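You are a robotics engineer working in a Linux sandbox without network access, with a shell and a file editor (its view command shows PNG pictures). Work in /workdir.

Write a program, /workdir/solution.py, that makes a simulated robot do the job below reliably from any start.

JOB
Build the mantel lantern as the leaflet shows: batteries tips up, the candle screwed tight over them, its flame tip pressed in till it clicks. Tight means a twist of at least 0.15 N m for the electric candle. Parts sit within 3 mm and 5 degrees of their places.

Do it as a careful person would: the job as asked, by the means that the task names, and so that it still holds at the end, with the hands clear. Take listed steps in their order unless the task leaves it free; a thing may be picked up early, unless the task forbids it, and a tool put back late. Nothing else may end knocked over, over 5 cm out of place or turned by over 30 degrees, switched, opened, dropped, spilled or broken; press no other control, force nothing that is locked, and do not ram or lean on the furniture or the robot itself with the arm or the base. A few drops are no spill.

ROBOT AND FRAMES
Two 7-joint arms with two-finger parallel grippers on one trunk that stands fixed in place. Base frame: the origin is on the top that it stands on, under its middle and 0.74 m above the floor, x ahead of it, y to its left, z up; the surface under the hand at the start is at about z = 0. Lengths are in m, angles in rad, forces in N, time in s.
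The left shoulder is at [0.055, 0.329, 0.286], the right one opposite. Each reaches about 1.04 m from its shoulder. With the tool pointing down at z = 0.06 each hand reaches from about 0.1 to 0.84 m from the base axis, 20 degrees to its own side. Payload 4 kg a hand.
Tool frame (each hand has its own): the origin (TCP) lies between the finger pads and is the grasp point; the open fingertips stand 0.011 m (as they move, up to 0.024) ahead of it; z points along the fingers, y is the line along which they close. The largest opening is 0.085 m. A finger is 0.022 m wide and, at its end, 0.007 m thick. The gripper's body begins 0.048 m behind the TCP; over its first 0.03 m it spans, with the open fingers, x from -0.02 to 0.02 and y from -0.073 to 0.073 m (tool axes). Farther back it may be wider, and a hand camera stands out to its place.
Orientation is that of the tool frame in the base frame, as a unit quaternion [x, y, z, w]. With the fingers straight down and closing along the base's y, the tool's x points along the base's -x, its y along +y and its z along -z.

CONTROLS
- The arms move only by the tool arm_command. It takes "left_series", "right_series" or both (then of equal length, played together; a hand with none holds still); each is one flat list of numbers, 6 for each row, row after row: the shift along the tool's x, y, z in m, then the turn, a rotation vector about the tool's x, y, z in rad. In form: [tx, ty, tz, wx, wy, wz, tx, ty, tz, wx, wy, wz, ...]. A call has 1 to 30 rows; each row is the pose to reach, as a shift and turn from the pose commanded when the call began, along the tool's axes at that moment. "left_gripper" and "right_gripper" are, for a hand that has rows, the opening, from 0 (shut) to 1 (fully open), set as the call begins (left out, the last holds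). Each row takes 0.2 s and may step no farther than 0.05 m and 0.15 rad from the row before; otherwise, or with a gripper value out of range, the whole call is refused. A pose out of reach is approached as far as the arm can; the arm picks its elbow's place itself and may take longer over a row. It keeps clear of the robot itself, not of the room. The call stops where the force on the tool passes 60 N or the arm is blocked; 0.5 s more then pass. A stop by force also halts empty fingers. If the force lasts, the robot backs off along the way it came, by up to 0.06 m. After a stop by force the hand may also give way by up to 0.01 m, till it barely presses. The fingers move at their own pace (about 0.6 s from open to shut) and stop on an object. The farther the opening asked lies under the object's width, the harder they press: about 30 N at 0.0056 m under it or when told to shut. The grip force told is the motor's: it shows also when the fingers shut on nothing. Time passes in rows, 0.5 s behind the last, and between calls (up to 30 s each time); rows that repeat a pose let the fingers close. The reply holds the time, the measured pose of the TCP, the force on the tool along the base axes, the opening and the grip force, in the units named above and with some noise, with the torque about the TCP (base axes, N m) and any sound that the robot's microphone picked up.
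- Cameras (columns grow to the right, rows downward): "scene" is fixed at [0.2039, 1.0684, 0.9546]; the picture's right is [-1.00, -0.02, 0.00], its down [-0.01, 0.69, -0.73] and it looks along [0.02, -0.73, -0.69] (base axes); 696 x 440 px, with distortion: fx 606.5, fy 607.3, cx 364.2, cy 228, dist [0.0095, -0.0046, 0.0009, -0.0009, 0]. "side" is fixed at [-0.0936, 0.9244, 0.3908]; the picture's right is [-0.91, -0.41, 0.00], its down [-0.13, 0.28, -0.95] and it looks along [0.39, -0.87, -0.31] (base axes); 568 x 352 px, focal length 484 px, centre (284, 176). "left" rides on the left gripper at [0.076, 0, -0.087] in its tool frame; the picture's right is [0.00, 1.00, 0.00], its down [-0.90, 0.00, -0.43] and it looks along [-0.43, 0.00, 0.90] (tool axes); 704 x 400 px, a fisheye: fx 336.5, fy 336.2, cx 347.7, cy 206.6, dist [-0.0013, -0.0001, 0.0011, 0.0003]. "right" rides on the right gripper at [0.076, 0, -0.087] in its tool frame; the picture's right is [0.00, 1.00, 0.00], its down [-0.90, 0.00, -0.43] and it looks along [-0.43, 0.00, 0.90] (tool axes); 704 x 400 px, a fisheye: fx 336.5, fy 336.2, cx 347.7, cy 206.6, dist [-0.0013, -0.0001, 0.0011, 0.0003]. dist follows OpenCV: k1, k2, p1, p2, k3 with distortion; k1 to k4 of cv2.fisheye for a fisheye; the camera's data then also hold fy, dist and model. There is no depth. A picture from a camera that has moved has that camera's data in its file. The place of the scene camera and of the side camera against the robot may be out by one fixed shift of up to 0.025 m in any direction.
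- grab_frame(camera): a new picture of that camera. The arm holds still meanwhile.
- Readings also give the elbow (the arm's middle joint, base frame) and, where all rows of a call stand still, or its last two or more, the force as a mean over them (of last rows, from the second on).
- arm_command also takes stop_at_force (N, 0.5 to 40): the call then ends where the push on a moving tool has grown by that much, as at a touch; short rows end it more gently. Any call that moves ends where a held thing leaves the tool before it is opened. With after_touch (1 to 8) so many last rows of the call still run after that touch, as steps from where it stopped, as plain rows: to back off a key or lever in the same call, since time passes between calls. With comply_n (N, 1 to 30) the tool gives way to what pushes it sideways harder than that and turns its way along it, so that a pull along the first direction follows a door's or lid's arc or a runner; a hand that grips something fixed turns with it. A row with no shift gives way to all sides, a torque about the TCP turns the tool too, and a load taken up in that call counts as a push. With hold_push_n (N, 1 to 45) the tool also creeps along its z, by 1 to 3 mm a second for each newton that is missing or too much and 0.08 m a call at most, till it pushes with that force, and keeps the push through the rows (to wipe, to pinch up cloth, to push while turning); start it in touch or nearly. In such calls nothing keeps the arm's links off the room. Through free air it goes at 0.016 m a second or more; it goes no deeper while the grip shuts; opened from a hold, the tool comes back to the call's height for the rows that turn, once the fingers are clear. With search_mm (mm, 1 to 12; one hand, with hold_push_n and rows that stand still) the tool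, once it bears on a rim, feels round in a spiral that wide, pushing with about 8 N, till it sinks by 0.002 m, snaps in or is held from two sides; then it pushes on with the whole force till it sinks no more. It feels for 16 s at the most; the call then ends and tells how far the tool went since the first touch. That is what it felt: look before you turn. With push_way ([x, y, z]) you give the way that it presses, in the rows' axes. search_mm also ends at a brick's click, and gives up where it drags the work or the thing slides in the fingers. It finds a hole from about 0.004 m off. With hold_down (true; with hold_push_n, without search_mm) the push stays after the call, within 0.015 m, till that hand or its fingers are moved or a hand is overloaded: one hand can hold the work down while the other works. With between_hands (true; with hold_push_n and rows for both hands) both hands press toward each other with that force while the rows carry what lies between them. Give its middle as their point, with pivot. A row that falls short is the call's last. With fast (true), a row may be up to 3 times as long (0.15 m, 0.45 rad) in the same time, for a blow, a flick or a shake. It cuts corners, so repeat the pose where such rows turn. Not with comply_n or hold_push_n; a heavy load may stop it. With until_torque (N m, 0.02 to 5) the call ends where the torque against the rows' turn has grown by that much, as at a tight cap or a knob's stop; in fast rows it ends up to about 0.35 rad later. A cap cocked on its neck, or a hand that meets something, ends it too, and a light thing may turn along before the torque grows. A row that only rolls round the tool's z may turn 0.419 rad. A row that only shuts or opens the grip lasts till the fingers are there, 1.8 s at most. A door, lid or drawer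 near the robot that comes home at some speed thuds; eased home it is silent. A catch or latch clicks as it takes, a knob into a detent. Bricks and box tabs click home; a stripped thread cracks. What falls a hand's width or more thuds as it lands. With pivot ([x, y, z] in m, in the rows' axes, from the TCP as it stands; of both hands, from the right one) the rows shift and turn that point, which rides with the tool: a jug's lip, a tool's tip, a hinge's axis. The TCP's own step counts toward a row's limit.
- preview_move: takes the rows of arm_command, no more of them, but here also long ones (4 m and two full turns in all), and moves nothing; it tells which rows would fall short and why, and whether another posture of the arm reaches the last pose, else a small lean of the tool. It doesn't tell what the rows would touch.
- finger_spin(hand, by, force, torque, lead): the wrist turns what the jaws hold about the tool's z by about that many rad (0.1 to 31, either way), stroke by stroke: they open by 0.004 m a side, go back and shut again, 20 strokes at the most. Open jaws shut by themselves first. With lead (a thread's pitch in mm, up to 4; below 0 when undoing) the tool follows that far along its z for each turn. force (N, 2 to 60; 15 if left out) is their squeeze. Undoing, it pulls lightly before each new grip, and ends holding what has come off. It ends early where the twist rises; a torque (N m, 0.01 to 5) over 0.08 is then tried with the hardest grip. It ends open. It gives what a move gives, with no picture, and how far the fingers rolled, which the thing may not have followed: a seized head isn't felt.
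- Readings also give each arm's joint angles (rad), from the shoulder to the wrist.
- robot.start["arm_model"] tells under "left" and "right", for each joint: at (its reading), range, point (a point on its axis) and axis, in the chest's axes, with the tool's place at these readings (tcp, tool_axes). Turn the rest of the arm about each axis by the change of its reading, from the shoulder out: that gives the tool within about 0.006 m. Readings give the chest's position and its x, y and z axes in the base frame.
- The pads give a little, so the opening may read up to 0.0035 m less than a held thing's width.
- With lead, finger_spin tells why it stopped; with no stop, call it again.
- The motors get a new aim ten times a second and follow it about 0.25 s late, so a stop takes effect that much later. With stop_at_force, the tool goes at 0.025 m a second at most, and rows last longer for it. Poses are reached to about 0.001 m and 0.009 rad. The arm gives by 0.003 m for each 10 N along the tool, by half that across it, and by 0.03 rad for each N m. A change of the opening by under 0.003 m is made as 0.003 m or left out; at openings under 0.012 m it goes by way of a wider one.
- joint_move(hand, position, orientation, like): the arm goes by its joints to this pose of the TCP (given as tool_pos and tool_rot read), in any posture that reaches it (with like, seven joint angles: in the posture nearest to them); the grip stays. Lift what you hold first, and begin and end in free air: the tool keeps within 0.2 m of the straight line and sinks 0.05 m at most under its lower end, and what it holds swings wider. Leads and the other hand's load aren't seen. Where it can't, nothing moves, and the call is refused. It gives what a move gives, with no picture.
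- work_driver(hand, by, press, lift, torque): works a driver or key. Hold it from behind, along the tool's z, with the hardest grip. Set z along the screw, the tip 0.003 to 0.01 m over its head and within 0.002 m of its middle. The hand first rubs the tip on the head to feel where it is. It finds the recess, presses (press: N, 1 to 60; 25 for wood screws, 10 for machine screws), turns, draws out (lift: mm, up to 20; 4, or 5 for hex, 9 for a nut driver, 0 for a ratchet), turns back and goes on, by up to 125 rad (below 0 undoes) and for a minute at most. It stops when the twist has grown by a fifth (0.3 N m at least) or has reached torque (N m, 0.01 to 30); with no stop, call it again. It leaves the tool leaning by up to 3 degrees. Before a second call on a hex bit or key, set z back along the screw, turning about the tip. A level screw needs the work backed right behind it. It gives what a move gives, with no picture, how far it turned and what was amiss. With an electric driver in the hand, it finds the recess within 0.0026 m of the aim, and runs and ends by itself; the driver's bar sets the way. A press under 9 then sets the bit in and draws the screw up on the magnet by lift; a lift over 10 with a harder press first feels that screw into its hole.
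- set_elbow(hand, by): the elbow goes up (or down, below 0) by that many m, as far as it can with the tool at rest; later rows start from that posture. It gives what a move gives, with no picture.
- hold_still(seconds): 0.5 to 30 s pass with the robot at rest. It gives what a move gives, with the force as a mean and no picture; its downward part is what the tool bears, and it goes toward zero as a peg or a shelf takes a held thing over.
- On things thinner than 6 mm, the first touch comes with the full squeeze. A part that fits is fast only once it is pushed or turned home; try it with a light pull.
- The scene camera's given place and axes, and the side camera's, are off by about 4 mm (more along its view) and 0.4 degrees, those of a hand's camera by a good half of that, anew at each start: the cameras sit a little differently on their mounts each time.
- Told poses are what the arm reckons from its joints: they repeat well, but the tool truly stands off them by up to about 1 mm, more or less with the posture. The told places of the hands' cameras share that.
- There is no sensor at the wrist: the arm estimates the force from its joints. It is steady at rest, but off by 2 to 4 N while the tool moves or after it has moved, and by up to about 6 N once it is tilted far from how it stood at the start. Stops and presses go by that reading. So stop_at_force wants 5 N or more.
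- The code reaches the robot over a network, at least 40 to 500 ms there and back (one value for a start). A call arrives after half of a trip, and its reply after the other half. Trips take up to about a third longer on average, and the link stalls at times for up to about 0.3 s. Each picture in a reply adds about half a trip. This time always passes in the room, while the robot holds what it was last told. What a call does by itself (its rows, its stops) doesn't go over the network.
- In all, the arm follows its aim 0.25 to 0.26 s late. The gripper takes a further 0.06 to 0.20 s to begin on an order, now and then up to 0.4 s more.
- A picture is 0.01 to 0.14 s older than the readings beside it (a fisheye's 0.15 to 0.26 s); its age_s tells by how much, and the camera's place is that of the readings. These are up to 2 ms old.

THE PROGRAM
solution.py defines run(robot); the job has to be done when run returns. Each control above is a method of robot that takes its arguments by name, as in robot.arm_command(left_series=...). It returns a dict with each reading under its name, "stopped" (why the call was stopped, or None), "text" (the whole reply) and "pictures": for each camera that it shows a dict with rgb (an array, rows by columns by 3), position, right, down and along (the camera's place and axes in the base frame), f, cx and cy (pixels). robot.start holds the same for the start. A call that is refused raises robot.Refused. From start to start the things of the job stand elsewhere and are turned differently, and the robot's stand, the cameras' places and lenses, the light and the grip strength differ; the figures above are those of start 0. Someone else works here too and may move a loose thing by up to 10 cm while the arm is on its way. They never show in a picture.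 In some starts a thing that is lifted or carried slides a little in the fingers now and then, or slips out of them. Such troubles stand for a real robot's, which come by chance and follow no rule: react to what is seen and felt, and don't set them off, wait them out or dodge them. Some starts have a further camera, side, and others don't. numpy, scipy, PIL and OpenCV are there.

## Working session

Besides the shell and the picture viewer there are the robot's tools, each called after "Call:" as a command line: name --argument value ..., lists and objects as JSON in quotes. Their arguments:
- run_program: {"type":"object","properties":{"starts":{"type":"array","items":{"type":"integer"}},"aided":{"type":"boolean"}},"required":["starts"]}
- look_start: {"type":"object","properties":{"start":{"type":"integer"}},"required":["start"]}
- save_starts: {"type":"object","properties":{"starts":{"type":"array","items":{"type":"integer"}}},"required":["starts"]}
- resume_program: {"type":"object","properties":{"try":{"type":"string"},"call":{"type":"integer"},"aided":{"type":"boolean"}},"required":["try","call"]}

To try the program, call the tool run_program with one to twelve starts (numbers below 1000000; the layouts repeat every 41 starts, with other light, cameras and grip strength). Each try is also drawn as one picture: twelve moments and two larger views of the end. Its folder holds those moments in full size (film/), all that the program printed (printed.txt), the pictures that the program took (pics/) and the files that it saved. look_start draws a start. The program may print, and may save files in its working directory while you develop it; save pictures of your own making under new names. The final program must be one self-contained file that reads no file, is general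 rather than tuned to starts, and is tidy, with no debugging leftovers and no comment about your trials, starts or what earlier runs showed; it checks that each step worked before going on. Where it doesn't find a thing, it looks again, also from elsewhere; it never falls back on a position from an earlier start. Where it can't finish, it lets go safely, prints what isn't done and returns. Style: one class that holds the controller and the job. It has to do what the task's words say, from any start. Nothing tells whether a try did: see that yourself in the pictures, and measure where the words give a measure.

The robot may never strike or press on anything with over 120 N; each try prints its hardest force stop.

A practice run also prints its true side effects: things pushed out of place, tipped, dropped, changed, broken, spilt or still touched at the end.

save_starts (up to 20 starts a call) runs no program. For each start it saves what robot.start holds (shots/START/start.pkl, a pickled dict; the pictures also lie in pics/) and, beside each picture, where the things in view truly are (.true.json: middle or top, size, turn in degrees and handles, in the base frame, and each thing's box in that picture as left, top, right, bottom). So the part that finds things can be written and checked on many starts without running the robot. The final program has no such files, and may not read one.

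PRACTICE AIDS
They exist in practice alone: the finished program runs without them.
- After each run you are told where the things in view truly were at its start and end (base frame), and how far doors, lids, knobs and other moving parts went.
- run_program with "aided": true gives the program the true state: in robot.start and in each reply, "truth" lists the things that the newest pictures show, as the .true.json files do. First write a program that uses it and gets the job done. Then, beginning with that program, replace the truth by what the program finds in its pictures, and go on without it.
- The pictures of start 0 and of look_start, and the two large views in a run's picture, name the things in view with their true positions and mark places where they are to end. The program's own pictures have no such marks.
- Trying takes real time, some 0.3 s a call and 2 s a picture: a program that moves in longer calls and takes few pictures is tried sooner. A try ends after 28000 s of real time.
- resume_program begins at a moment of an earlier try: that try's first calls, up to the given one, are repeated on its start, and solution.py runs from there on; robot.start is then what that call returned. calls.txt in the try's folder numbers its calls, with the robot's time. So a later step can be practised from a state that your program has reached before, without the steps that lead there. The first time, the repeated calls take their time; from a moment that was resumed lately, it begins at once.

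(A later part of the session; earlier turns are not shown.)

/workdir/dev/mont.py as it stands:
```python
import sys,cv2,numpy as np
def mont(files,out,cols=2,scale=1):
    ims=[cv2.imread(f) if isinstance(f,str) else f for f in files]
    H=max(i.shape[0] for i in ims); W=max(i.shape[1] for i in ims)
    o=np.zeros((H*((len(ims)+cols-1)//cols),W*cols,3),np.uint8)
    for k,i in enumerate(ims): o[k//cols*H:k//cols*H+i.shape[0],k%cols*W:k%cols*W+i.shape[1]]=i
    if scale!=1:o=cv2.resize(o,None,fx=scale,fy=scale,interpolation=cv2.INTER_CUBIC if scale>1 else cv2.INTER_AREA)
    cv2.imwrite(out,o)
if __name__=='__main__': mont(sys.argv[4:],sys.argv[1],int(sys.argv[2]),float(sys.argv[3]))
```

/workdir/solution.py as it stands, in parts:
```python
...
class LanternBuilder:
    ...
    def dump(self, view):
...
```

```bash
cd /workdir && sed -n 60,204p runs/025_start28/log.txt | grep -v "view\|register\|refit" | sed -e 's/the force on the tool changed by as much as was asked; the commanded pose now lies on the row.s line, as far along as the tool got/F/' | cut -c1-190
```

```text
[177] inspect battery 1 [-0.0003  0.0004 -0.0003] [-0.0006 -0.      1.    ] 0.6948 0.695
[177] plan battery 2 4.1789 right [ 0.7071  0.     -0.7071] [-0.9135  0.4067  0.    ]
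[201] grasp [-0.0004 -0.0004 -0.0001]
[216] watcher left [0.1715 0.099  0.2779] 3.1268 0.1254 0.9613 0.0
[218] measure battery 2 [-0.0007  0.0001 -0.0003] [ 0.7228 -0.0003 -0.691 ] 0.7517 0.7554 [ 0.2172 -0.345   0.    ] 0.7295
[225] lower battery 2 0.0535 [ 0.2194 -0.3528  0.053 ] None [-0.4 -1.5 -1.6]
[228] measure battery 2 [ 0.0014 -0.0003  0.0065] [ 0.6342  0.0009 -0.7732] 0.6455 0.6848 [ 0.218  -0.3449  0.0001] 0.6895
[234] measure battery 2 [-0.0011  0.0001  0.0018] [ 0.6356 -0.0002 -0.772 ] 0.7528 0.7502 [ 0.2179 -0.3448  0.0003] 0.6881
[241] lower battery 2 0.0425 [ 0.219  -0.3532  0.0435] None [-2.7  0.1  0.9]
[242] lower battery 2 0.026 [ 0.2191 -0.3533  0.0433] stopped in row 3 (right hand): F [0.  0.3 0. ]
[250] watcher left [-0.1221  0.2115  0.2313] 2.3914 0.167 -1.0 0.0
[253] measure battery 2 [ 0.     -0.0002  0.0003] [ 0.6325  0.0013 -0.7746] 0.6518 0.6507 [ 0.2179 -0.3447  0.0001] 0.6918
[258] lower battery 2 0.0425 [ 0.2207 -0.353   0.0431] None [-1.6  0.3  1.7]
[259] lower battery 2 0.026 [ 0.2207 -0.3532  0.043 ] stopped in row 3 (right hand): F [-1.3 -0.2  0.6]
[267] watcher left [0.1715 0.099  0.2827] 2.9597 0.1223 1.0 0.0
[270] measure battery 2 [-0.0002  0.0001 -0.0002] [ 0.6357  0.0005 -0.7719] 0.6649 0.6652 [ 0.218  -0.3451  0.    ] 0.6912
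[277] lower battery 2 0.0425 [ 0.221  -0.3538  0.0432] None [-0.2 -0.9  2. ]
[278] lower battery 2 0.026 [ 0.221  -0.3538  0.0432] stopped in row 3 (right hand): F [-2.4  0.2  0.9]
[287] watcher left [-0.1221  0.2115  0.2312] 2.3907 0.1666 -1.0 0.0
[289] measure battery 2 [ 0.0001 -0.0001  0.0002] [ 0.6352  0.0009 -0.7724] 0.6587 0.6531 [ 0.2179 -0.3449  0.    ] 0.6881
[295] lower battery 2 0.0425 [ 0.2202 -0.353   0.0431] None [ 0.1 -1.  -0.4]
[296] lower battery 2 0.026 [ 0.2202 -0.3526  0.0429] stopped in row 3 (right hand): F [-0.5  0.3  0. ]
[305] watcher left [0.1715 0.099  0.2826] 2.9621 0.1206 1.0 0.0
[307] measure battery 2 [0.0004 0.0001 0.0005] [ 0.6302  0.0011 -0.7765] 0.6428 0.648 [ 0.2178 -0.3449  0.    ] 0.6924
[314] lower battery 2 0.0425 [ 0.2183 -0.3529  0.0425] None [-0.8 -1.2 -0.1]
[316] lower battery 2 0.026 [ 0.2184 -0.3533  0.0424] stopped in row 4 (right hand): F [ 0.4 -0.4  2.2]
[324] watcher left [-0.1221  0.2115  0.2314] 2.3898 0.1661 -1.0 0.0
[327] measure battery 2 [-0.0013 -0.      0.0024] [ 0.6296  0.0004 -0.7769] 0.5882 0.6478 [ 0.2177 -0.3449  0.    ] 0.6869
[334] lower battery 2 0.0425 [ 0.2204 -0.354   0.0425] None [ 0.3 -0.3 -0.3]
[335] lower battery 2 0.026 [ 0.2195 -0.3533  0.04  ] stopped in row 5 (right hand): F [-0.9 -0.3  0.2]
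[344] watcher left [0.1715 0.099  0.284 ] 2.9609 0.1204 1.0 0.0
[346] measure battery 2 [-0.0012 -0.      0.0045] [ 0.6207  0.0006 -0.784 ] 0.5948 0.6406 [ 0.2179 -0.3445  0.0001] 0.6917
[353] lower battery 2 0.0425 [ 0.2201 -0.3522  0.0418] None [-0.5 -1.  -1. ]
[355] lower battery 2 0.026 [ 0.2199 -0.3523  0.0352] stopped in row 6 (right hand): F [-1.3 -0.2 -0.1]
[364] watcher left [-0.1221  0.2115  0.2354] 2.4058 0.168 -1.0 0.0
[366] measure battery 2 [0.0013 0.0001 0.0002] [ 0.6118  0.001  -0.791 ] 0.4711 0.4668 0.4669 [ 0.2179 -0.345  -0.0001] 0.6876
[372] Setback: the battery 2 did not go into its seat
[403] calibrated left [-0.     -0.0002  0.0049  0.0005  0.004  -0.0033] [ 0.217  -0.3461  0.      0.      0.      1.    ] [0.7399 0.722  0.6709 0.6821 0.7117]
[403] bores 283.5
[424] watcher left [0.1715 0.099  0.2779] 3.3475 0.1028 0.9613 0.0087
[427] measure battery 2 [ 0.0006  0.     -0.0003] [ 0.6141  0.0008 -0.7892] 0.5378 0.4548 0.4229 [ 0.218 -0.345 -0.   ] 0.6991
[434] lower battery 2 0.0535 [ 0.2162 -0.3363  0.0534] None [-0.2  0.1 -1.8]
[437] measure battery 2 [-0.0041 -0.0001  0.0049] [ 0.6137  0.0008 -0.7895] 0.5911 0.6607 [ 0.218  -0.345   0.0001] 0.6997
[441] lower battery 2 0.0425 [ 0.2157 -0.3371  0.042 ] None [ 0.9 -0.9 -0.4]
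[443] lower battery 2 0.017 [ 0.2168 -0.3397  0.0262] stopped in row 8 (right hand): F [ 0.2 -3.3  0.2]
[452] watcher left [-0.1628  0.2819  0.296 ] 2.567 0.2342 -1.0 0.0
[454] measure battery 2 [-0.0004  0.      0.0004] [ 0.6153  0.0001 -0.7883] 0.5922 0.5917 [ 0.218 -0.345 -0.   ] 0.7047
[461] lower battery 2 0.0425 [ 0.2151 -0.3365  0.0429] None [-0.5  0.3  0. ]
[463] lower battery 2 0.017 [ 0.2165 -0.3403  0.0256] stopped in row 9 (right hand): F [ 0.8 -2.2 -0.7]
[468] inspect battery 2 [ 0.0006  0.0005 -0.0008] [-0.0011 -0.0017  1.    ] 0.6923 0.7113
[468] plan candle 1.6184 right [ 0.9063  0.     -0.4226] [-0.1798 -0.2513 -0.9511]
[497] grasp [0.0001 0.0005 0.0009]
[520] watcher left [0.1382 0.2393 0.1708] 2.837 0.1907 0.866 0.0
[522] measure candle [-0.0022  0.0002  0.0009] [ 0.908  -0.0064 -0.4189] 0.692 0.6949 [ 0.2178 -0.3453  0.0004] 0.7073
```

```bash
cd /workdir && sed -n 20,60p runs/025_start28/log.txt | sed -e 's/the force on the tool changed by as much as was asked; the commanded pose now lies on the row.s line, as far along as the tool got/F/' | grep -v "refit\|register" | cut -c1-170; sed -n 60,204p runs/025_start28/log.txt | grep view | tr '\n' ' '; cat dev/zv.py
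```

```text
[65] view 7 left
[68] view 8 left
[72] view 9 left
[77] view 10 left
[80] view 11 left
[80] calibrated left [ 0.0007 -0.0005  0.0045 -0.0015  0.0017 -0.0043] [ 0.2172 -0.3461  0.0001  0.      0.      1.    ] [0.7751 0.7324 0.6803 0.6999 0.7417]
[80] bores 103.5
[88] view 12 right
[91] view 13 right
[96] view 14 right
[100] view 15 right
[103] view 16 right
[103] calibrated right [ 0.0002 -0.0017  0.0008 -0.0011  0.0021  0.0061] [ 0.2171 -0.3447  0.      0.      0.      1.    ] [0.7353 0.728  0.6719 0.694  0.7224]
[103] bores 103.5
[103] plan battery 1 3.8018 left [ 0.  0. -1.] [ 0.1045 -0.9945  0.    ]
[121] view 17 left
[123] view 18 left
[127] grasp [-0.0006 -0.0002 -0.0006]
[151] watcher right [ 0.0548 -0.2046  0.1421] 3.1587 0.057 -0.9336 0.0
[152] view 19 right
[153] view 20 left
[153] measure battery 1 [0.0007 0.0002 0.0004] [-0.014   0.0011 -0.9999] 0.731 0.7325 [ 0.2172 -0.345   0.0002] 0.6791
[160] lower battery 1 0.0535 [ 0.2153 -0.3365  0.0527] None [-1.9 -0.8  0.6]
[161] view 21 right
[163] view 22 left
[163] measure battery 1 [-0.0003 -0.0001  0.0003] [-0.0018 -0.0002 -1.    ] 0.6565 0.6562 [ 0.2171 -0.3448  0.0002] 0.6471
[170] lower battery 1 0.0425 [ 0.2149 -0.336   0.0432] None [-0.6 -1.8  1. ]
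[172] lower battery 1 0.017 [ 0.2145 -0.3363  0.019 ] None [-1.   0.2  2.9]
[175] view 23 right
[177] view 24 left
[177] inspect battery 1 [-0.0003  0.0004 -0.0003] [-0.0006 -0.      1.    ] 0.6948 0.695
[195] view 25 right [197] view 26 right [217] view 27 left [218] view 28 right [226] view 29 left [228] view 30 right [233] view 31 left [234] view 32 right [244] view 33 left [252] view 34 left [253] view 35 right [261] view 36 left [268] view 37 left [270] view 38 right [280] view 39 left [288] view 40 left [289] view 41 right [299] view 42 left [306] view 43 left [307] view 44 right [318] view 45 left [325] view 46 left [327] view 47 right [338] view 48 left [345] view 49 left [346] view 50 right [358] view 51 left [365] view 52 left [366] view 53 right [388] view 54 left [391] view 55 left [396] view 56 left [400] view 57 left [403] view 58 left [426] view 59 left [427] view 60 right [435] view 61 left [437] view 62 right [446] view 63 left [453] view 64 left [454] view 65 right [467] view 66 left [468] view 67 right [491] view 68 right [493] view 69 right [521] view 70 left [522] view 71 right # python3 dev/zv.py size cols height span run:views... : zoom on the lantern axis at a height (m), span in m; believed state after the fit (next view's state)
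from mock import *
from solution import *
from mont import mont
size,cols,height,span=int(sys.argv[1]),int(sys.argv[2]),float(sys.argv[3]),float(sys.argv[4]); ims=[]
for a in sys.argv[5:]:
  run,ks=a.split(':')
  for k in ks.split(','):
    b,v=replay(run,int(k)); f=b.parts['foot'][0]; P=f+height*UP; c=b.project(v,P); n=int(span/np.linalg.norm(v['eye']-P)*336); s=size/n
    im=cv2.resize(cv2.getRectSubPix(np.ascontiguousarray(np.clip(v['image']*1.3,0,255)[...,::-1].astype(np.uint8)),(n,n),tuple(map(float,c))),(size,size),interpolation=cv2.INTER_CUBIC)
    def dots(P,col):
        for q in b.project(v,P): cv2.circle(im,tuple(np.round((q-c)*s+size/2-.5).astype(int)),0,col,-1)
    for name,p in b.things().items(): dots(b.contour(v,name,*p)[0],(0,255,0))
    if b.bore_angle is not None and 'candle' not in b.seated:
        for sg in (1,-1): dots(f+BORE_TOP*UP+sg*BORE_OFFSET*level(b.bore_angle)+BORE_RADIUS*level(np.arange(30)*math.pi/15),(0,0,255))
    cv2.putText(im,run[-2:]+':'+k+v['hand'][0],(3,12),0,.4,(0,255,255)); ims.append(im)
mont(ims,'v/a.png',cols,1)
```

```bash
cd /workdir && python3 dev/zv.py 330 4 0.055 0.09 025_start28:23,24,29,30,33,34,51,52,55,56,66,67 2>/tmp/err | tail -3; tail -2 /tmp/err
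```

```text
(no output)
```

View /workdir/v/a.png

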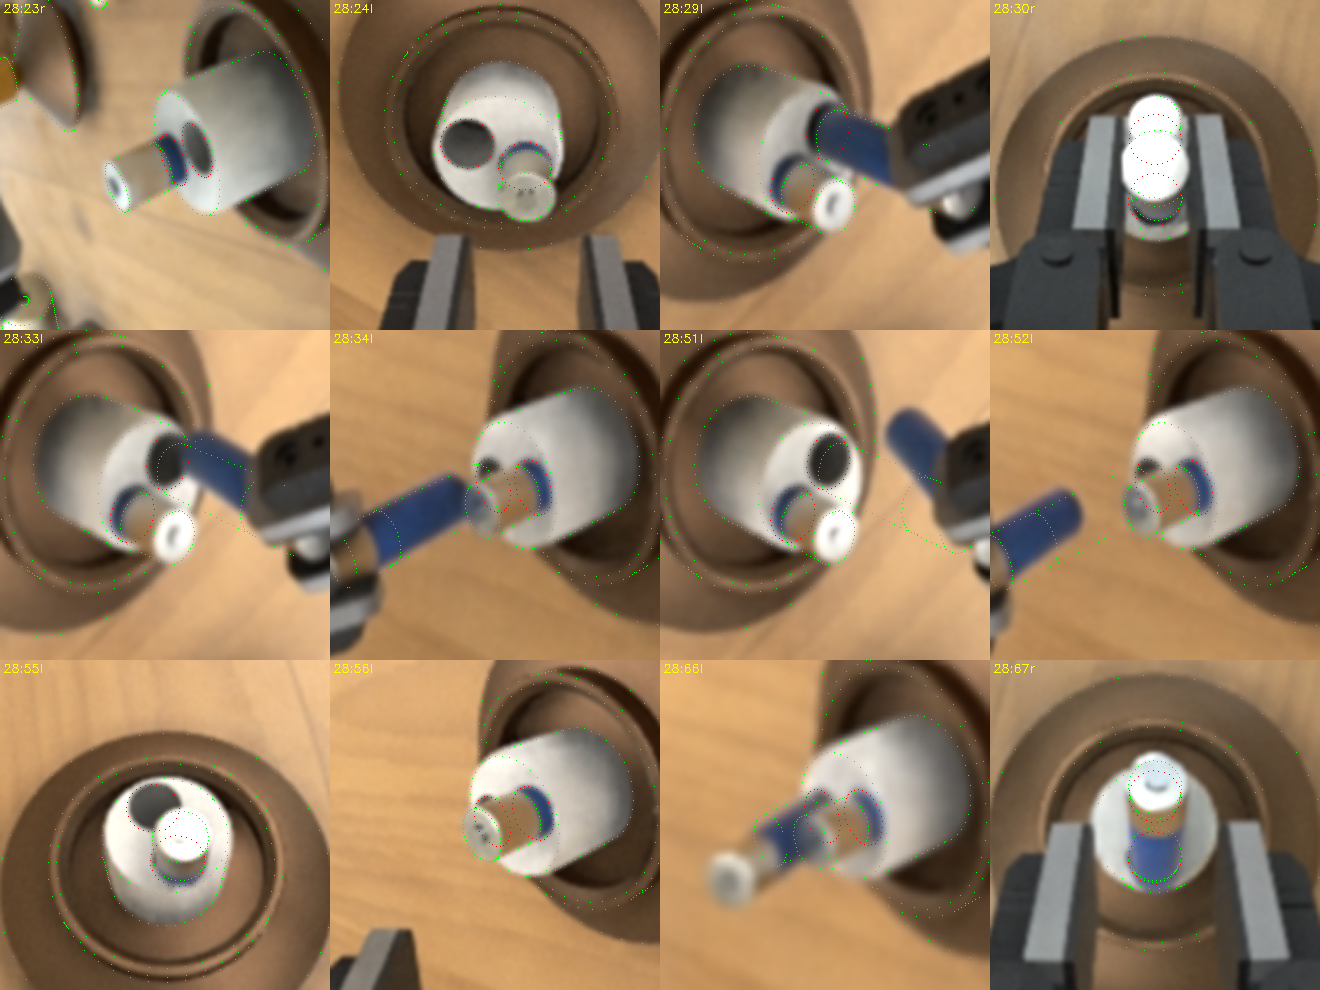

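```bash
cd /workdir && cat dev/mock.py | head -60; python3 dev/zv.py 440 3 0.075 0.09 025_start28:27,29,31,28,30,32 2>/tmp/err | tail -3; tail -2 /tmp/err
```

```text
import sys,pickle,time,json; sys.path.insert(0,'.'); sys.path.insert(0,'dev')
import numpy as np
from scipy.spatial.transform import Rotation
np.set_printoptions(precision=4,suppress=True,linewidth=170)
class Mock:
    "kinematics only"
    class Refused(Exception): pass
    def __init__(s,i):
        s.i=i; s.start=pickle.load(open(f'shots/{i}/start.pkl','rb')); s.b=None; s.log=[]
    def put(s,h,q):
        p,R=s.b.forward(s.b.arms[h],np.array([q]))[:2]
        return {h+'_tool_pos':p[0].tolist(),h+'_tool_rot':Rotation.from_matrix(R[0]).as_quat().tolist(),h+'_joint angles':list(q),'stopped':None,'text':''}
    def joint_move(s,hand,position,orientation,like):
        s.log.append(('jm',hand,np.round(position,3))); return s.put(hand,np.array(like))
    def arm_command(s,**k):
        out={'stopped':None,'text':''}
        for h in('left','right'):
            if h+'_series' in k:
                p,R=s.b.pose(h); q=s.b.joints(h)
                for r in np.reshape(k[h+'_series'],(-1,6)):
                    q=s.b.inverse(h,(p+R@r[:3])[None],(R@Rotation.from_rotvec(r[3:]).as_matrix())[None],q[None],8,False)[0][0]
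                out.update(s.put(h,q))
                if h+'_gripper' in k: out[h+'_grip_width']=k[h+'_gripper']*.085
        return out
    def grab_frame(s,camera): return {'pictures':{}}
def truth(i):
    out={}
    import glob
    for f in glob.glob(f'shots/{i}/pics/*.true.json'):
        for t in json.load(open(f)) if isinstance(json.load(open(f)),list) else json.load(open(f))['things']:
            out[(t['name'],tuple(np.round(t.get('middle',t.get('top')),3)))]=t
    return list(out.values())
import glob,cv2
def truth(i):
    th={}
    for f in glob.glob(f'shots/{i}/pics/*.true.json'):
        for t in json.load(open(f))['things']: th[(t['name'],tuple(t['centre']))]=t
    out={}; nb=0
    for (n,c),t in sorted(th.items()):
        n={'tip':'flame'}.get(n.split()[-1],n.split()[-1]); c=np.array(c); y=np.radians(t['yaw'])
        if n=='battery': nb+=1; n=f'battery {nb}'
        if n in('leaflet','block'): out[n]=(c,y); continue
        L={'foot':.05,'battery':.05,'candle':.076,'flame':.045,'chimney':.135,'roof':.05}[n.split()[0]]
        a=np.array([0,0,1.])
        if t['tilt']>45:
            y+={'candle':np.pi,'flame':-np.pi/2,'battery':np.pi}[n.split()[0]]; a=np.array([np.cos(y),np.sin(y),0])
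        out[n]=(c-a*L/2,a)
    if i==22: out['block']=(np.array([.19,.085,.009]),-np.pi/2)
    return out
def loadpic(f):
    p=json.load(open(f.replace('.png','.json'))); p['rgb']=cv2.imread(f)[:,:,::-1].copy(); return p
SURVEYS={int(d.split('start')[1]):d for d in sorted(glob.glob('runs/01[45]_start*'))}
def survey_pics(i):
    return [f for f in sorted(glob.glob(SURVEYS[i]+'/pics/*.png')) if 'left' in f or 'right' in f]
def view_of(b,f,opening=None):
    "offline view from a saved hand picture"
    CAMERA_AT=np.array([.076,0,-.087])
    p=loadpic(f); h='left' if 'left' in f.split('/')[-1] else 'right'
    A=Rotation.from_matrix(np.column_stack([p['right'],p['down'],p['along']])).as_matrix()
    M=np.array([[0,-.902,-.4317],[1,0,0],[0,-.4317,.902]]); R=Rotation.from_matrix(A@M.T).as_matrix()
```

View /workdir/v/a.png

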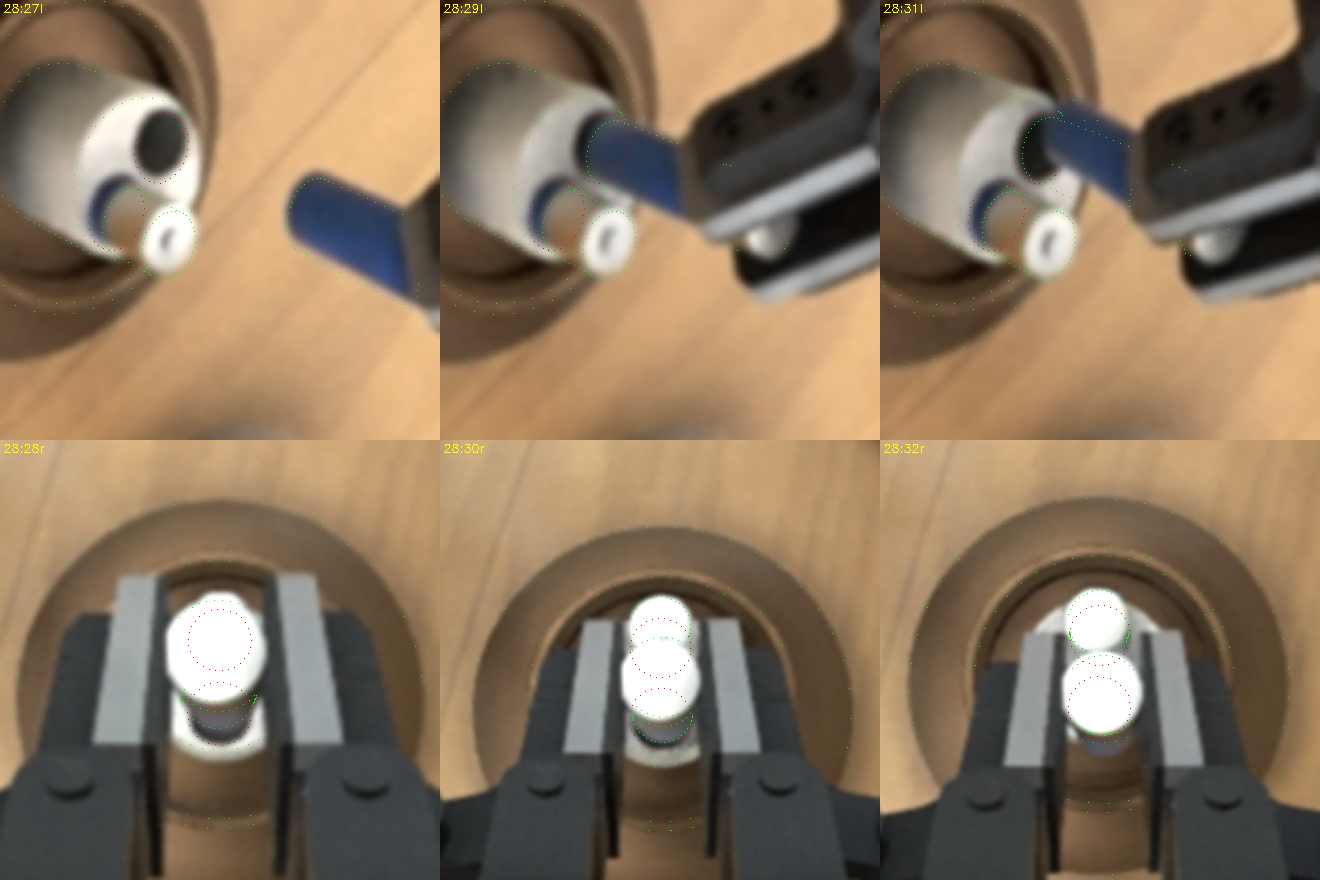

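```bash
cd /workdir && sed -n 1,135p src/20_pictures.py
```

```text
    # ------------------------------------------------------------------ pictures

    def look(self, hand):
        """A new view through a hand's camera."""
        self.move(hand, rest=1)
        view = self.read_picture(hand, self.send("grab_frame", camera=hand)["pictures"][hand])
        if "leaflet" in self.room:
            self.cover_leaflet(view)
        self.notice_gone(view)
        self.dump(view)
        return view

    def read_picture(self, hand, picture):
        axes = Rotation.from_matrix(np.column_stack([picture["right"], picture["down"], picture["along"]])).as_matrix()
        rgb = picture["rgb"].astype(np.float32)
        view = {"hand": hand, "eye": np.array(picture["position"], float), "axes": axes, "tool": self.pose(hand),
                "focal": np.array([picture["f"], picture["fy"]]), "centre": np.array([picture["cx"], picture["cy"]]),
                "bend": np.r_[picture["dist"][::-1], 1], "image": cv2.GaussianBlur(rgb, (0, 0), 0.7)}
        if hand not in self.rays:
            flat = (np.dstack(np.indices(rgb.shape[:2])[::-1]) - view["centre"]) / view["focal"]
            angle = bent = np.linalg.norm(flat, axis=2, keepdims=True)
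            for _ in range(5):
                angle = bent / np.polyval(view["bend"], angle ** 2)
            self.rays[hand] = np.dstack([unit(flat) * np.sin(angle), np.cos(angle)]).astype(np.float32)
        logs = np.log(cv2.GaussianBlur(rgb, (0, 0), 0.8) + 4)
        tones = np.dstack([logs.mean(2), logs[..., 0] - logs[..., 1], logs[..., 2] - logs[..., 1]])
        view["clear"] = view["plain"] = self.clear_of_robot(view)
        wood = view["clear"] & (tones[..., 1] > 0.1) & (tones[..., 2] < -0.22) & (tones[..., 0] > 3.9)
        if wood.mean() > 0.08 or hand not in self.wood:
            self.wood[hand] = np.median(tones[wood], axis=0) if wood.any() else np.array([4.8, 0.23, -0.34])
        view["light"] = tones[..., 0] - self.wood[hand][0]
        view["colours"] = self.colours(*(tones - self.wood[hand]).transpose(2, 0, 1))
        return view

    @staticmethod
    def colours(light, red, blue):
        """How well each pixel fits each colour, from its log ratios to the wood."""
        brown = ramp(np.abs(blue), 0.16, 0.1) * ramp(red, -0.12, -0.07)
        bleached = ramp(blue, 0.1, 0.16) * ramp(red, -0.06, -0.12) * ramp(blue, 0.48, 0.38)
        layers = {FREE: brown * ramp(light, -1.1, -0.8), WOOD: brown * ramp(light, -0.4, -0.2),
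                  DARK: brown * ramp(light, -0.12, -0.35), HOLE: ramp(light, -0.5, -1.0),
                  PALE: bleached * ramp(blue, 0.12, 0.22) * ramp(light, -0.5, -0.25),
                  CREAM: bleached * ramp(blue, 0.3, 0.23) * ramp(light, -0.1, 0.25),
                  BLUE: ramp(blue, 0.25, 0.45) * ramp(light, 0, -0.3),
                  ORANGE: ramp(blue, -0.15, -0.35) * ramp(red, 0.03, 0.09),
                  BRASS: ramp(blue, -0.13, -0.28) * ramp(red, 0.12, 0.06),
                  DULL: ramp(blue, 0.06, 0.14) * ramp(red, -0.04, -0.1) * ramp(light, -0.9, -0.6)}
        return np.dstack([layers[k] for k in sorted(layers)]).astype(np.float16)

    def camera(self, view, mount=None):
        mount = self.mount[view["hand"]] if mount is None else mount
        return view["eye"] + view["axes"] @ mount[:3], view["axes"] @ turned(mount[3:])

    def project(self, view, points, mount=None):
        eye, axes = self.camera(view, mount)
        local = (points - eye) @ axes
        out = np.hypot(local[..., :1], local[..., 1:2]) + 1e-12
        angle = np.arctan2(out, local[..., 2:])
        return view["centre"] + view["focal"] * local[..., :2] * (angle * np.polyval(view["bend"], angle ** 2) / out)

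    def pixels(self, view, points, mask="clear"):
        """Row and column of each point in a view, and whether the view shows that pixel."""
        spots = np.rint(self.project(view, points)).astype(int)
        inside = np.clip(spots, 3, np.array(view["clear"].shape[::-1]) - 4)
        index = inside[..., 1], inside[..., 0]
        return index, (spots == inside).all(-1) & view[mask][index]

    def covered(self, view, centres, radii):
        """The pixels that these balls cover."""
        eye, axes = self.camera(view)
        local = (centres - eye) @ axes
        distance = np.linalg.norm(local, axis=1)
        cover = np.zeros(view["image"].shape[:2], bool)
        for way, far, radius in zip(unit(local).astype(np.float32), distance, radii):
            if far > 1.05 * radius and way[2] > -0.2:
                cover |= self.rays[view["hand"]] @ way > math.sqrt(1 - (radius / far) ** 2)
        return cover

    def clear_of_robot(self, view):
        """The pixels within the lens's circle that show no part of the robot."""
        hand, other = view["hand"], other_than(view["hand"])
        place, axes = view["tool"]
        opening = self.opening(hand)
        tip, half = self.finger_reach(opening), opening / 2
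        centres, radii = (list(a) for a in self.body_balls(other, self.joints(other)[None], self.opening(other)))
        centres = list(centres[0])
        for base, axis, radius, low, high in self.robot_cylinders():
            line = base + np.arange(low + 0.01, high, 0.5 * radius + 0.007)[:, None] * axis
            centres, radii = centres + list(line), radii + [radius] * len(line)
        hidden = self.covered(view, np.array(centres), radii).astype(np.uint8)
        pad = 0.012, [(half - 0.001, tip + 0.001), (half + 0.009, tip + 0.001), (half + 0.016, tip - 0.04), (half, tip - 0.04)]
        links = 0.014, [(half - 0.001, tip - 0.039), (half + 0.028, tip - 0.042), (0.068, -0.066), (0, -0.066), (0, -0.048)]
        for (width, corners), sign in itertools.product((pad, links), (-1, 1)):
            points = np.array([(x, sign * y, z) for x in (-width, width) for y, z in corners])
            points = (points + np.linspace(0, 1, 4)[:, None, None] * (np.roll(points, 1, 0) - points)).reshape(-1, 3)
            outline = self.project(view, place + points @ axes.T)
            cv2.fillConvexPoly(hidden, cv2.convexHull(np.rint(outline).astype(np.int32)), 1)
        return (hidden == 0) & (self.rays[hand][..., 2] > 0.5)

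    def cover_leaflet(self, view):
        """Takes the leaflet's drawings out of the pixels whose colours count."""
        eye, axes = self.camera(view)
        normals, offsets = self.room["leaflet"]
        slope = self.rays[view["hand"]] @ (normals @ axes).T.astype(np.float32)
        with np.errstate(divide="ignore", invalid="ignore"):
            far = (offsets - normals @ eye).astype(np.float32) / slope
        view["plain"] = view["clear"] & (np.where(slope < 0, far, 0).max(2) > np.where(slope > 0, far, 9).min(2))

    # ------------------------------------------------------------------ finding things

    def evidence(self, views, points, unseen=0.12):
        """The colours that the views agree on at these points; a point in no view has a little of each."""
        total, weight = np.zeros(points.shape[:-1] + (DULL + 1,), np.float32), np.zeros(points.shape[:-1])
        free = np.zeros(points.shape[:-1])
        for view in views:
            index, shown = self.pixels(view, points, "plain")
            colours = view["colours"][index].astype(np.float32)
            share = shown / ((points - view["eye"]) ** 2).sum(-1)
            total += colours * share[..., None]
            weight += share
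            free = np.maximum(free, colours[..., FREE] * shown)
        mean = total / (weight[..., None] + 1e-9)
        mean[..., FREE] = free
        mean[weight == 0] = unseen
        return mean

    def match(self, views, pattern, angles, centre, span, step):
        """Scores a pattern of coloured points over a grid on the table; gives places, best scores and best angles."""
        rim = int(max(np.hypot(*points[:, :2].T).max() for _, points in pattern) / step) + 2
        size = 2 * int(span / step) + 1
        line = (np.arange(size + 2 * rim) - rim - size // 2) * step
        grid = np.dstack(np.meshgrid(centre[0] + line, centre[1] + line, indexing="ij"))
        layers = {}
        for height in {round(z, 3) for _, points in pattern for z in points[:, 2]}:
```

```bash
cd /workdir; sed -n 60,100p dev/mock.py
```

```text
    M=np.array([[0,-.902,-.4317],[1,0,0],[0,-.4317,.902]]); R=Rotation.from_matrix(A@M.T).as_matrix()
    b.state[h+'_tool_pos']=p['position']-R@CAMERA_AT; b.state[h+'_tool_rot']=Rotation.from_matrix(R).as_quat()
    if opening is not None: b.state[h+'_grip_width']=opening
    return b.read_picture(h,p)
def survey_views(i):
    from solution import LanternBuilder
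    r=Mock(i); b=r.b=LanternBuilder(r); F=survey_pics(i)
    V=[view_of(b,f) for f in F[:2]]
    for h in('left','right'): b.state[h+'_joint angles']=[0.6,0.1,0.3,1.5,0,1.5,0]
    return b,V+[view_of(b,f,0.) for f in F[2:]]
def overlay(b,v,name,pose,size=200,pad=12):
    from solution import LENGTH,kind_of
    P,_=b.contour(v,name,*pose); tip=b.project(v,pose[0]+pose[1]*LENGTH[kind_of(name)]); uv=np.vstack([b.project(v,P),tip]); c=(uv.max(0)+uv.min(0))/2; n=int((uv.max(0)-uv.min(0)).max())+2*pad
    im=np.clip(v['image'],0,255)[...,::-1].astype(np.uint8); s=size/n
    im=cv2.resize(cv2.getRectSubPix(np.ascontiguousarray(im),(n,n),tuple(map(float,c))),(size,size),interpolation=cv2.INTER_CUBIC)
    for k,a in enumerate(uv): cv2.circle(im,tuple(np.round((a-c)*s+size/2-.5).astype(int)),3 if k==len(uv)-1 else 1 if size>250 else 0,(0,0,255) if k==len(uv)-1 else (0,255,0),-1)
    return im
def true_world(i):
    from solution import LanternBuilder,level,UP
    r=Mock(i); b=r.b=LanternBuilder(r); T=truth(i); b.room={'behind':b.convex([level(0.0)],[-0.24])}; b.calibrated={'left','right'}
    c,y=T.pop('leaflet'); b.room['leaflet']=b.box(c[:2],y,[((1,0,0),.218),((-1,0,0),.218),((0,0,1),.272),((0,1,0),.1),((0,-.891,.454),.093),((0,0,-1),0)])
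    back=round((y+np.pi/2)/(np.pi/2))%4
    b.room['wall']=b.convex([-level(back*np.pi/2)],[-(.45 if back else (.75 if c[0]>.5 else .68))])
    for k,o in enumerate({0:(.73,min(.64,.64+c[1]),None,.73),1:(1.03,.43,.13,None),3:(1.03,None,.13,.43)}[back]):
        if o: b.room[f'board {k}']=b.convex([-level(k*np.pi/2),UP],[-o,.17])
    if 'block' in T:
        c,y=T.pop('block'); b.enter_block(c[:2],y)
    b.parts=T
    b.bore_angle=[np.radians(t['yaw']) for f in glob.glob(f'shots/{i}/pics/*.true.json') for t in json.load(open(f))['things'] if t['name']=='lantern foot'][0]
    for h in('left','right'): b.state.update(r.put(h,[0.6,0.1,0.3,1.5,0,1.5,0]))
    return b
def replay(run,k):
    "builder state and view at view number k of a run"
    from solution import LanternBuilder
    run=sorted(glob.glob(f'runs/{run}*'),key=len)[0]; i=int(run.split('start')[1])%41
    r=Mock(i if i<30 else 0); b=r.b=getattr(replay,'b',None) or LanternBuilder(r); replay.b=b; b.note=lambda *w:print(*[np.round(np.hstack(x),4) if isinstance(x,(tuple,np.ndarray)) else x for x in w])
    d=pickle.load(open(f'{run}/view_{k:03d}.pkl','rb')); h=d.pop('hand'); b.rays={}
    for n,v in d.items(): setattr(b,n,v)
    if b.bore_angle is None: b.bore_angle=0.
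    f=[f for f in sorted(glob.glob(run+'/pics/*.png'),key=lambda f:int(f.split('/')[-1].split('_')[0])) if '/000_' not in f][k-1]
    v=b.read_picture(h,loadpic(f))
```

```bash
cd /workdir && cat > dev/ms.py <<'E'
import glob,re,sys,numpy as np
for d in sorted(glob.glob('runs/02[2-9]_start*')+glob.glob('runs/03*_start*')):
    L=open(d+'/log.txt').read().split('\n'); out=[]; cur=None
    for l in L:
        w=l.replace('[',' ').replace(']',' ').split()
        if len(w)<3: continue
        if w[1]=='plan' and w[2]==sys.argv[1] and len(w)>6:
            k=5 if w[2]=='battery' else 4
            out.append(f"\n   {w[k][0]} lean{np.degrees(np.arctan2(float(w[k+1]),-float(w[k+3]))):.0f}:")
        if w[1]=='measure' and w[2]==sys.argv[1]:
            k=4 if w[2]=='battery' else 3
            s=np.array(w[k:k+3],float)*1000; out.append(f"{np.linalg.norm(s):.1f}" + ('!' if float(w[k+7])>float(w[k+6])+.025 else ''))
        if w[1]=='lower' and w[2]==sys.argv[1]:
            k=4 if w[2]=='battery' else 3
            out.append(f"v{float(w[k+3])*1000:.0f}" + ('X' if 'stopped' in l else ''))
    print(d[5:],' '.join(out).replace('\n  ',' |')[:230])
E
python3 dev/ms.py battery
```

```text
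022_start0  | r lean0: 0.3 v54 0.4 v42 v20  | r lean-15:
022_start1  | l lean74: 1.6 v53 0.5 v48X 0.7 v47X 0.7 v51X 0.4 v43 v26  | r lean30: 1.0 v53 0.6 v42 v25
022_start2  | l lean-15: 1.5 v53 0.4 v42 v19  | r lean30: 1.4 v54 1.0 v43 v25
022_start5  | l lean0: 0.6 v54 0.9 v43 v19  | l lean0: 1.7 v53 0.5 v42 v19
022_start7  | r lean0: 0.7 v53 0.5 v42 v19  | l lean0: 1.5 v53 0.5 v42 v18
022_start8  | r lean0: 0.7 v54 0.4 v43 v19  | r lean0: 0.3 v54 0.8 v42 v19
023_start0  | r lean0: 1.2 v53 0.5 v42 v20  | r lean-15: 6.9! v54 0.1 v42 v20
023_start1  | l lean74: 1.2 v54 0.3 v43 v26  | r lean30:
023_start10  | r lean0: 0.2 v54 0.9 v42 v19  | r lean0: 0.7 v54 0.2 v42 v20
023_start11  | l lean0: 0.4 v54 0.3 v42 v20  | l lean15: 0.8 v54 0.1 v42 v19
023_start12  | l lean0: 0.4 v54 0.2 v42 v20  | r lean0: 0.9 v53 0.5 v42 v20
023_start13  | l lean0: 1.2 v54 0.2 v42 v19  | l lean0: 0.9 v52 0.2 v43 v19
023_start2  | l lean-15: 0.6 v54 0.3 v43 v19  | r lean30: 0.9 v53 0.1 v43 v19
023_start9  | l lean0: 0.8 v54 0.3 v42 v20  | r lean0: 1.0 v52 0.7 v42 v19
024_start1  | l lean74:  | l lean74: 1.1 v53 3.2! v48X 0.2 v43 v26  | r lean30: 0.1 v53 0.8 v42 v27
024_start12  | l lean0: 0.3 v53 0.6 v42 v19  | r lean0: 1.2 v52 0.2 v43 v19
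024_start14  | l lean0: 0.6 v54 0.7 v42 v19  | l lean0: 0.8 v53 0.5 v42 v19
024_start15  | r lean0: 0.5 v53 0.2 v42 v20  | r lean0: 0.5 v54 0.9 v42 v19
024_start16  | r lean0: 0.4 v54 0.4 v42 v19  | l lean0: 0.6 v53 0.0 v42 v19
024_start17  | r lean0: 0.4 v53 0.2 v43 v19  | l lean0: 0.8 v53 0.7 v42 v19
024_start18  | l lean0: 0.9 v53 1.4 v42 v20  | l lean0: 1.0 v53 1.1 v42 v19
024_start19  | r lean0: 1.0 v53 0.4 v43 v19  | l lean0: 1.1 v53 0.9 v42 v19
025_start20  | l lean0: 0.4 v54 0.8 v43 v18  | l lean0: 0.9 v54 0.4 v42 v19
025_start21  | l lean0: 0.8 v54 0.6 v41 v19  | l lean0: 0.8 v53 0.1 v42 v19
025_start22  | r lean0: 0.5 v53 0.4 v43 v19  | l lean0: 0.7 v54 0.1 v43 v20
025_start23  | r lean30: 0.6 v54 2.0 v49X 0.3 v49X 0.1 v49X 0.3 v49X 0.2 v49X 0.2 v49X 0.0 v49X 0.6 v49 1.4 v49 4.2! v54 0.9 v42 v31  | l lean0: 0.5 v53 0.2 v42 v20
025_start24  | r lean0: 0.8 v54 0.4 v42 v19  | r lean0: 2.6 v53 0.0 v42 v20
025_start25  | l lean0: 0.4 v54 0.4 v43 v19  | l lean0: 0.7 v53 0.6 v42 v19
025_start26  | l lean0: 0.6 v53 0.7 v42 v19  | l lean0: 0.5 v53 0.3 v42 v20
025_start27  | r lean0: 1.4 v54 0.4 v42 v19  | r lean0: 0.7 v53 0.2 v42 v19
025_start28  | l lean0: 0.8 v53 0.4 v43 v19  | r lean45: 0.8 v53 6.7! 2.1 v44 v43X 0.4 v43 v43X 0.3 v43 v43X 0.2 v43 v43X 0.6 v42 v42X 2.7! v42 v40X 4.7! v42 v35X 1.3 0.7 v53 6.4! v42 v26X 0.6 v43 v26X
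025_start29  | l lean0: 0.7 v53 0.5 v42 v19  | l lean0: 0.7 v53 0.5 v42 v19
```

```bash
cd /workdir && sed -n 100,110p dev/mock.py; cat > dev/mev.py <<'E'
# collects measure events: python3 dev/mev.py kind  -> v/ev_kind.pkl (views + state)
from mock import *
import solution,copy,os
kind=sys.argv[1]; out=[]
for d in sorted(glob.glob('runs/02[2-9]_start*')+glob.glob('runs/03*_start*')):
    ks=[]; n=0
    for l in open(d+'/log.txt'):
        w=l.split()
        if len(w)<3: continue
        if w[1]=='view': ks.append(int(w[2]))
        elif w[1]=='measure':
            if w[2]==kind: out.append((d[5:],ks[-3:],n)); n+=1
            ks=[]
        elif w[1] in('plan','grasp','inspect','calibrated','lower','Setback:'):
            ks=[]
            if w[1]=='grasp': n=0
pickle.dump(out,open(f'v/ev_{kind}.pkl','wb')); print(len(out),out[:5])
E
python3 dev/mev.py battery; nproc
```

```text
    v=b.read_picture(h,loadpic(f))
    if 'leaflet' in b.room: b.cover_leaflet(v)
    return b,v
def full(b,v,things=None):
    im=np.clip(v['image'],0,255)[...,::-1].astype(np.uint8).copy()
    for n,p in (b.things() if things is None else things).items():
        for a in b.project(v,b.contour(v,n,*p)[0]): cv2.circle(im,tuple(np.round(a).astype(int)),0,(0,255,0),-1)
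    return im
149 [('022_start0', [19, 20], 0), ('022_start0', [21, 22], 1), ('022_start1', [19, 20], 0), ('022_start1', [21, 22], 1), ('022_start1', [23, 24], 2)]
2
```

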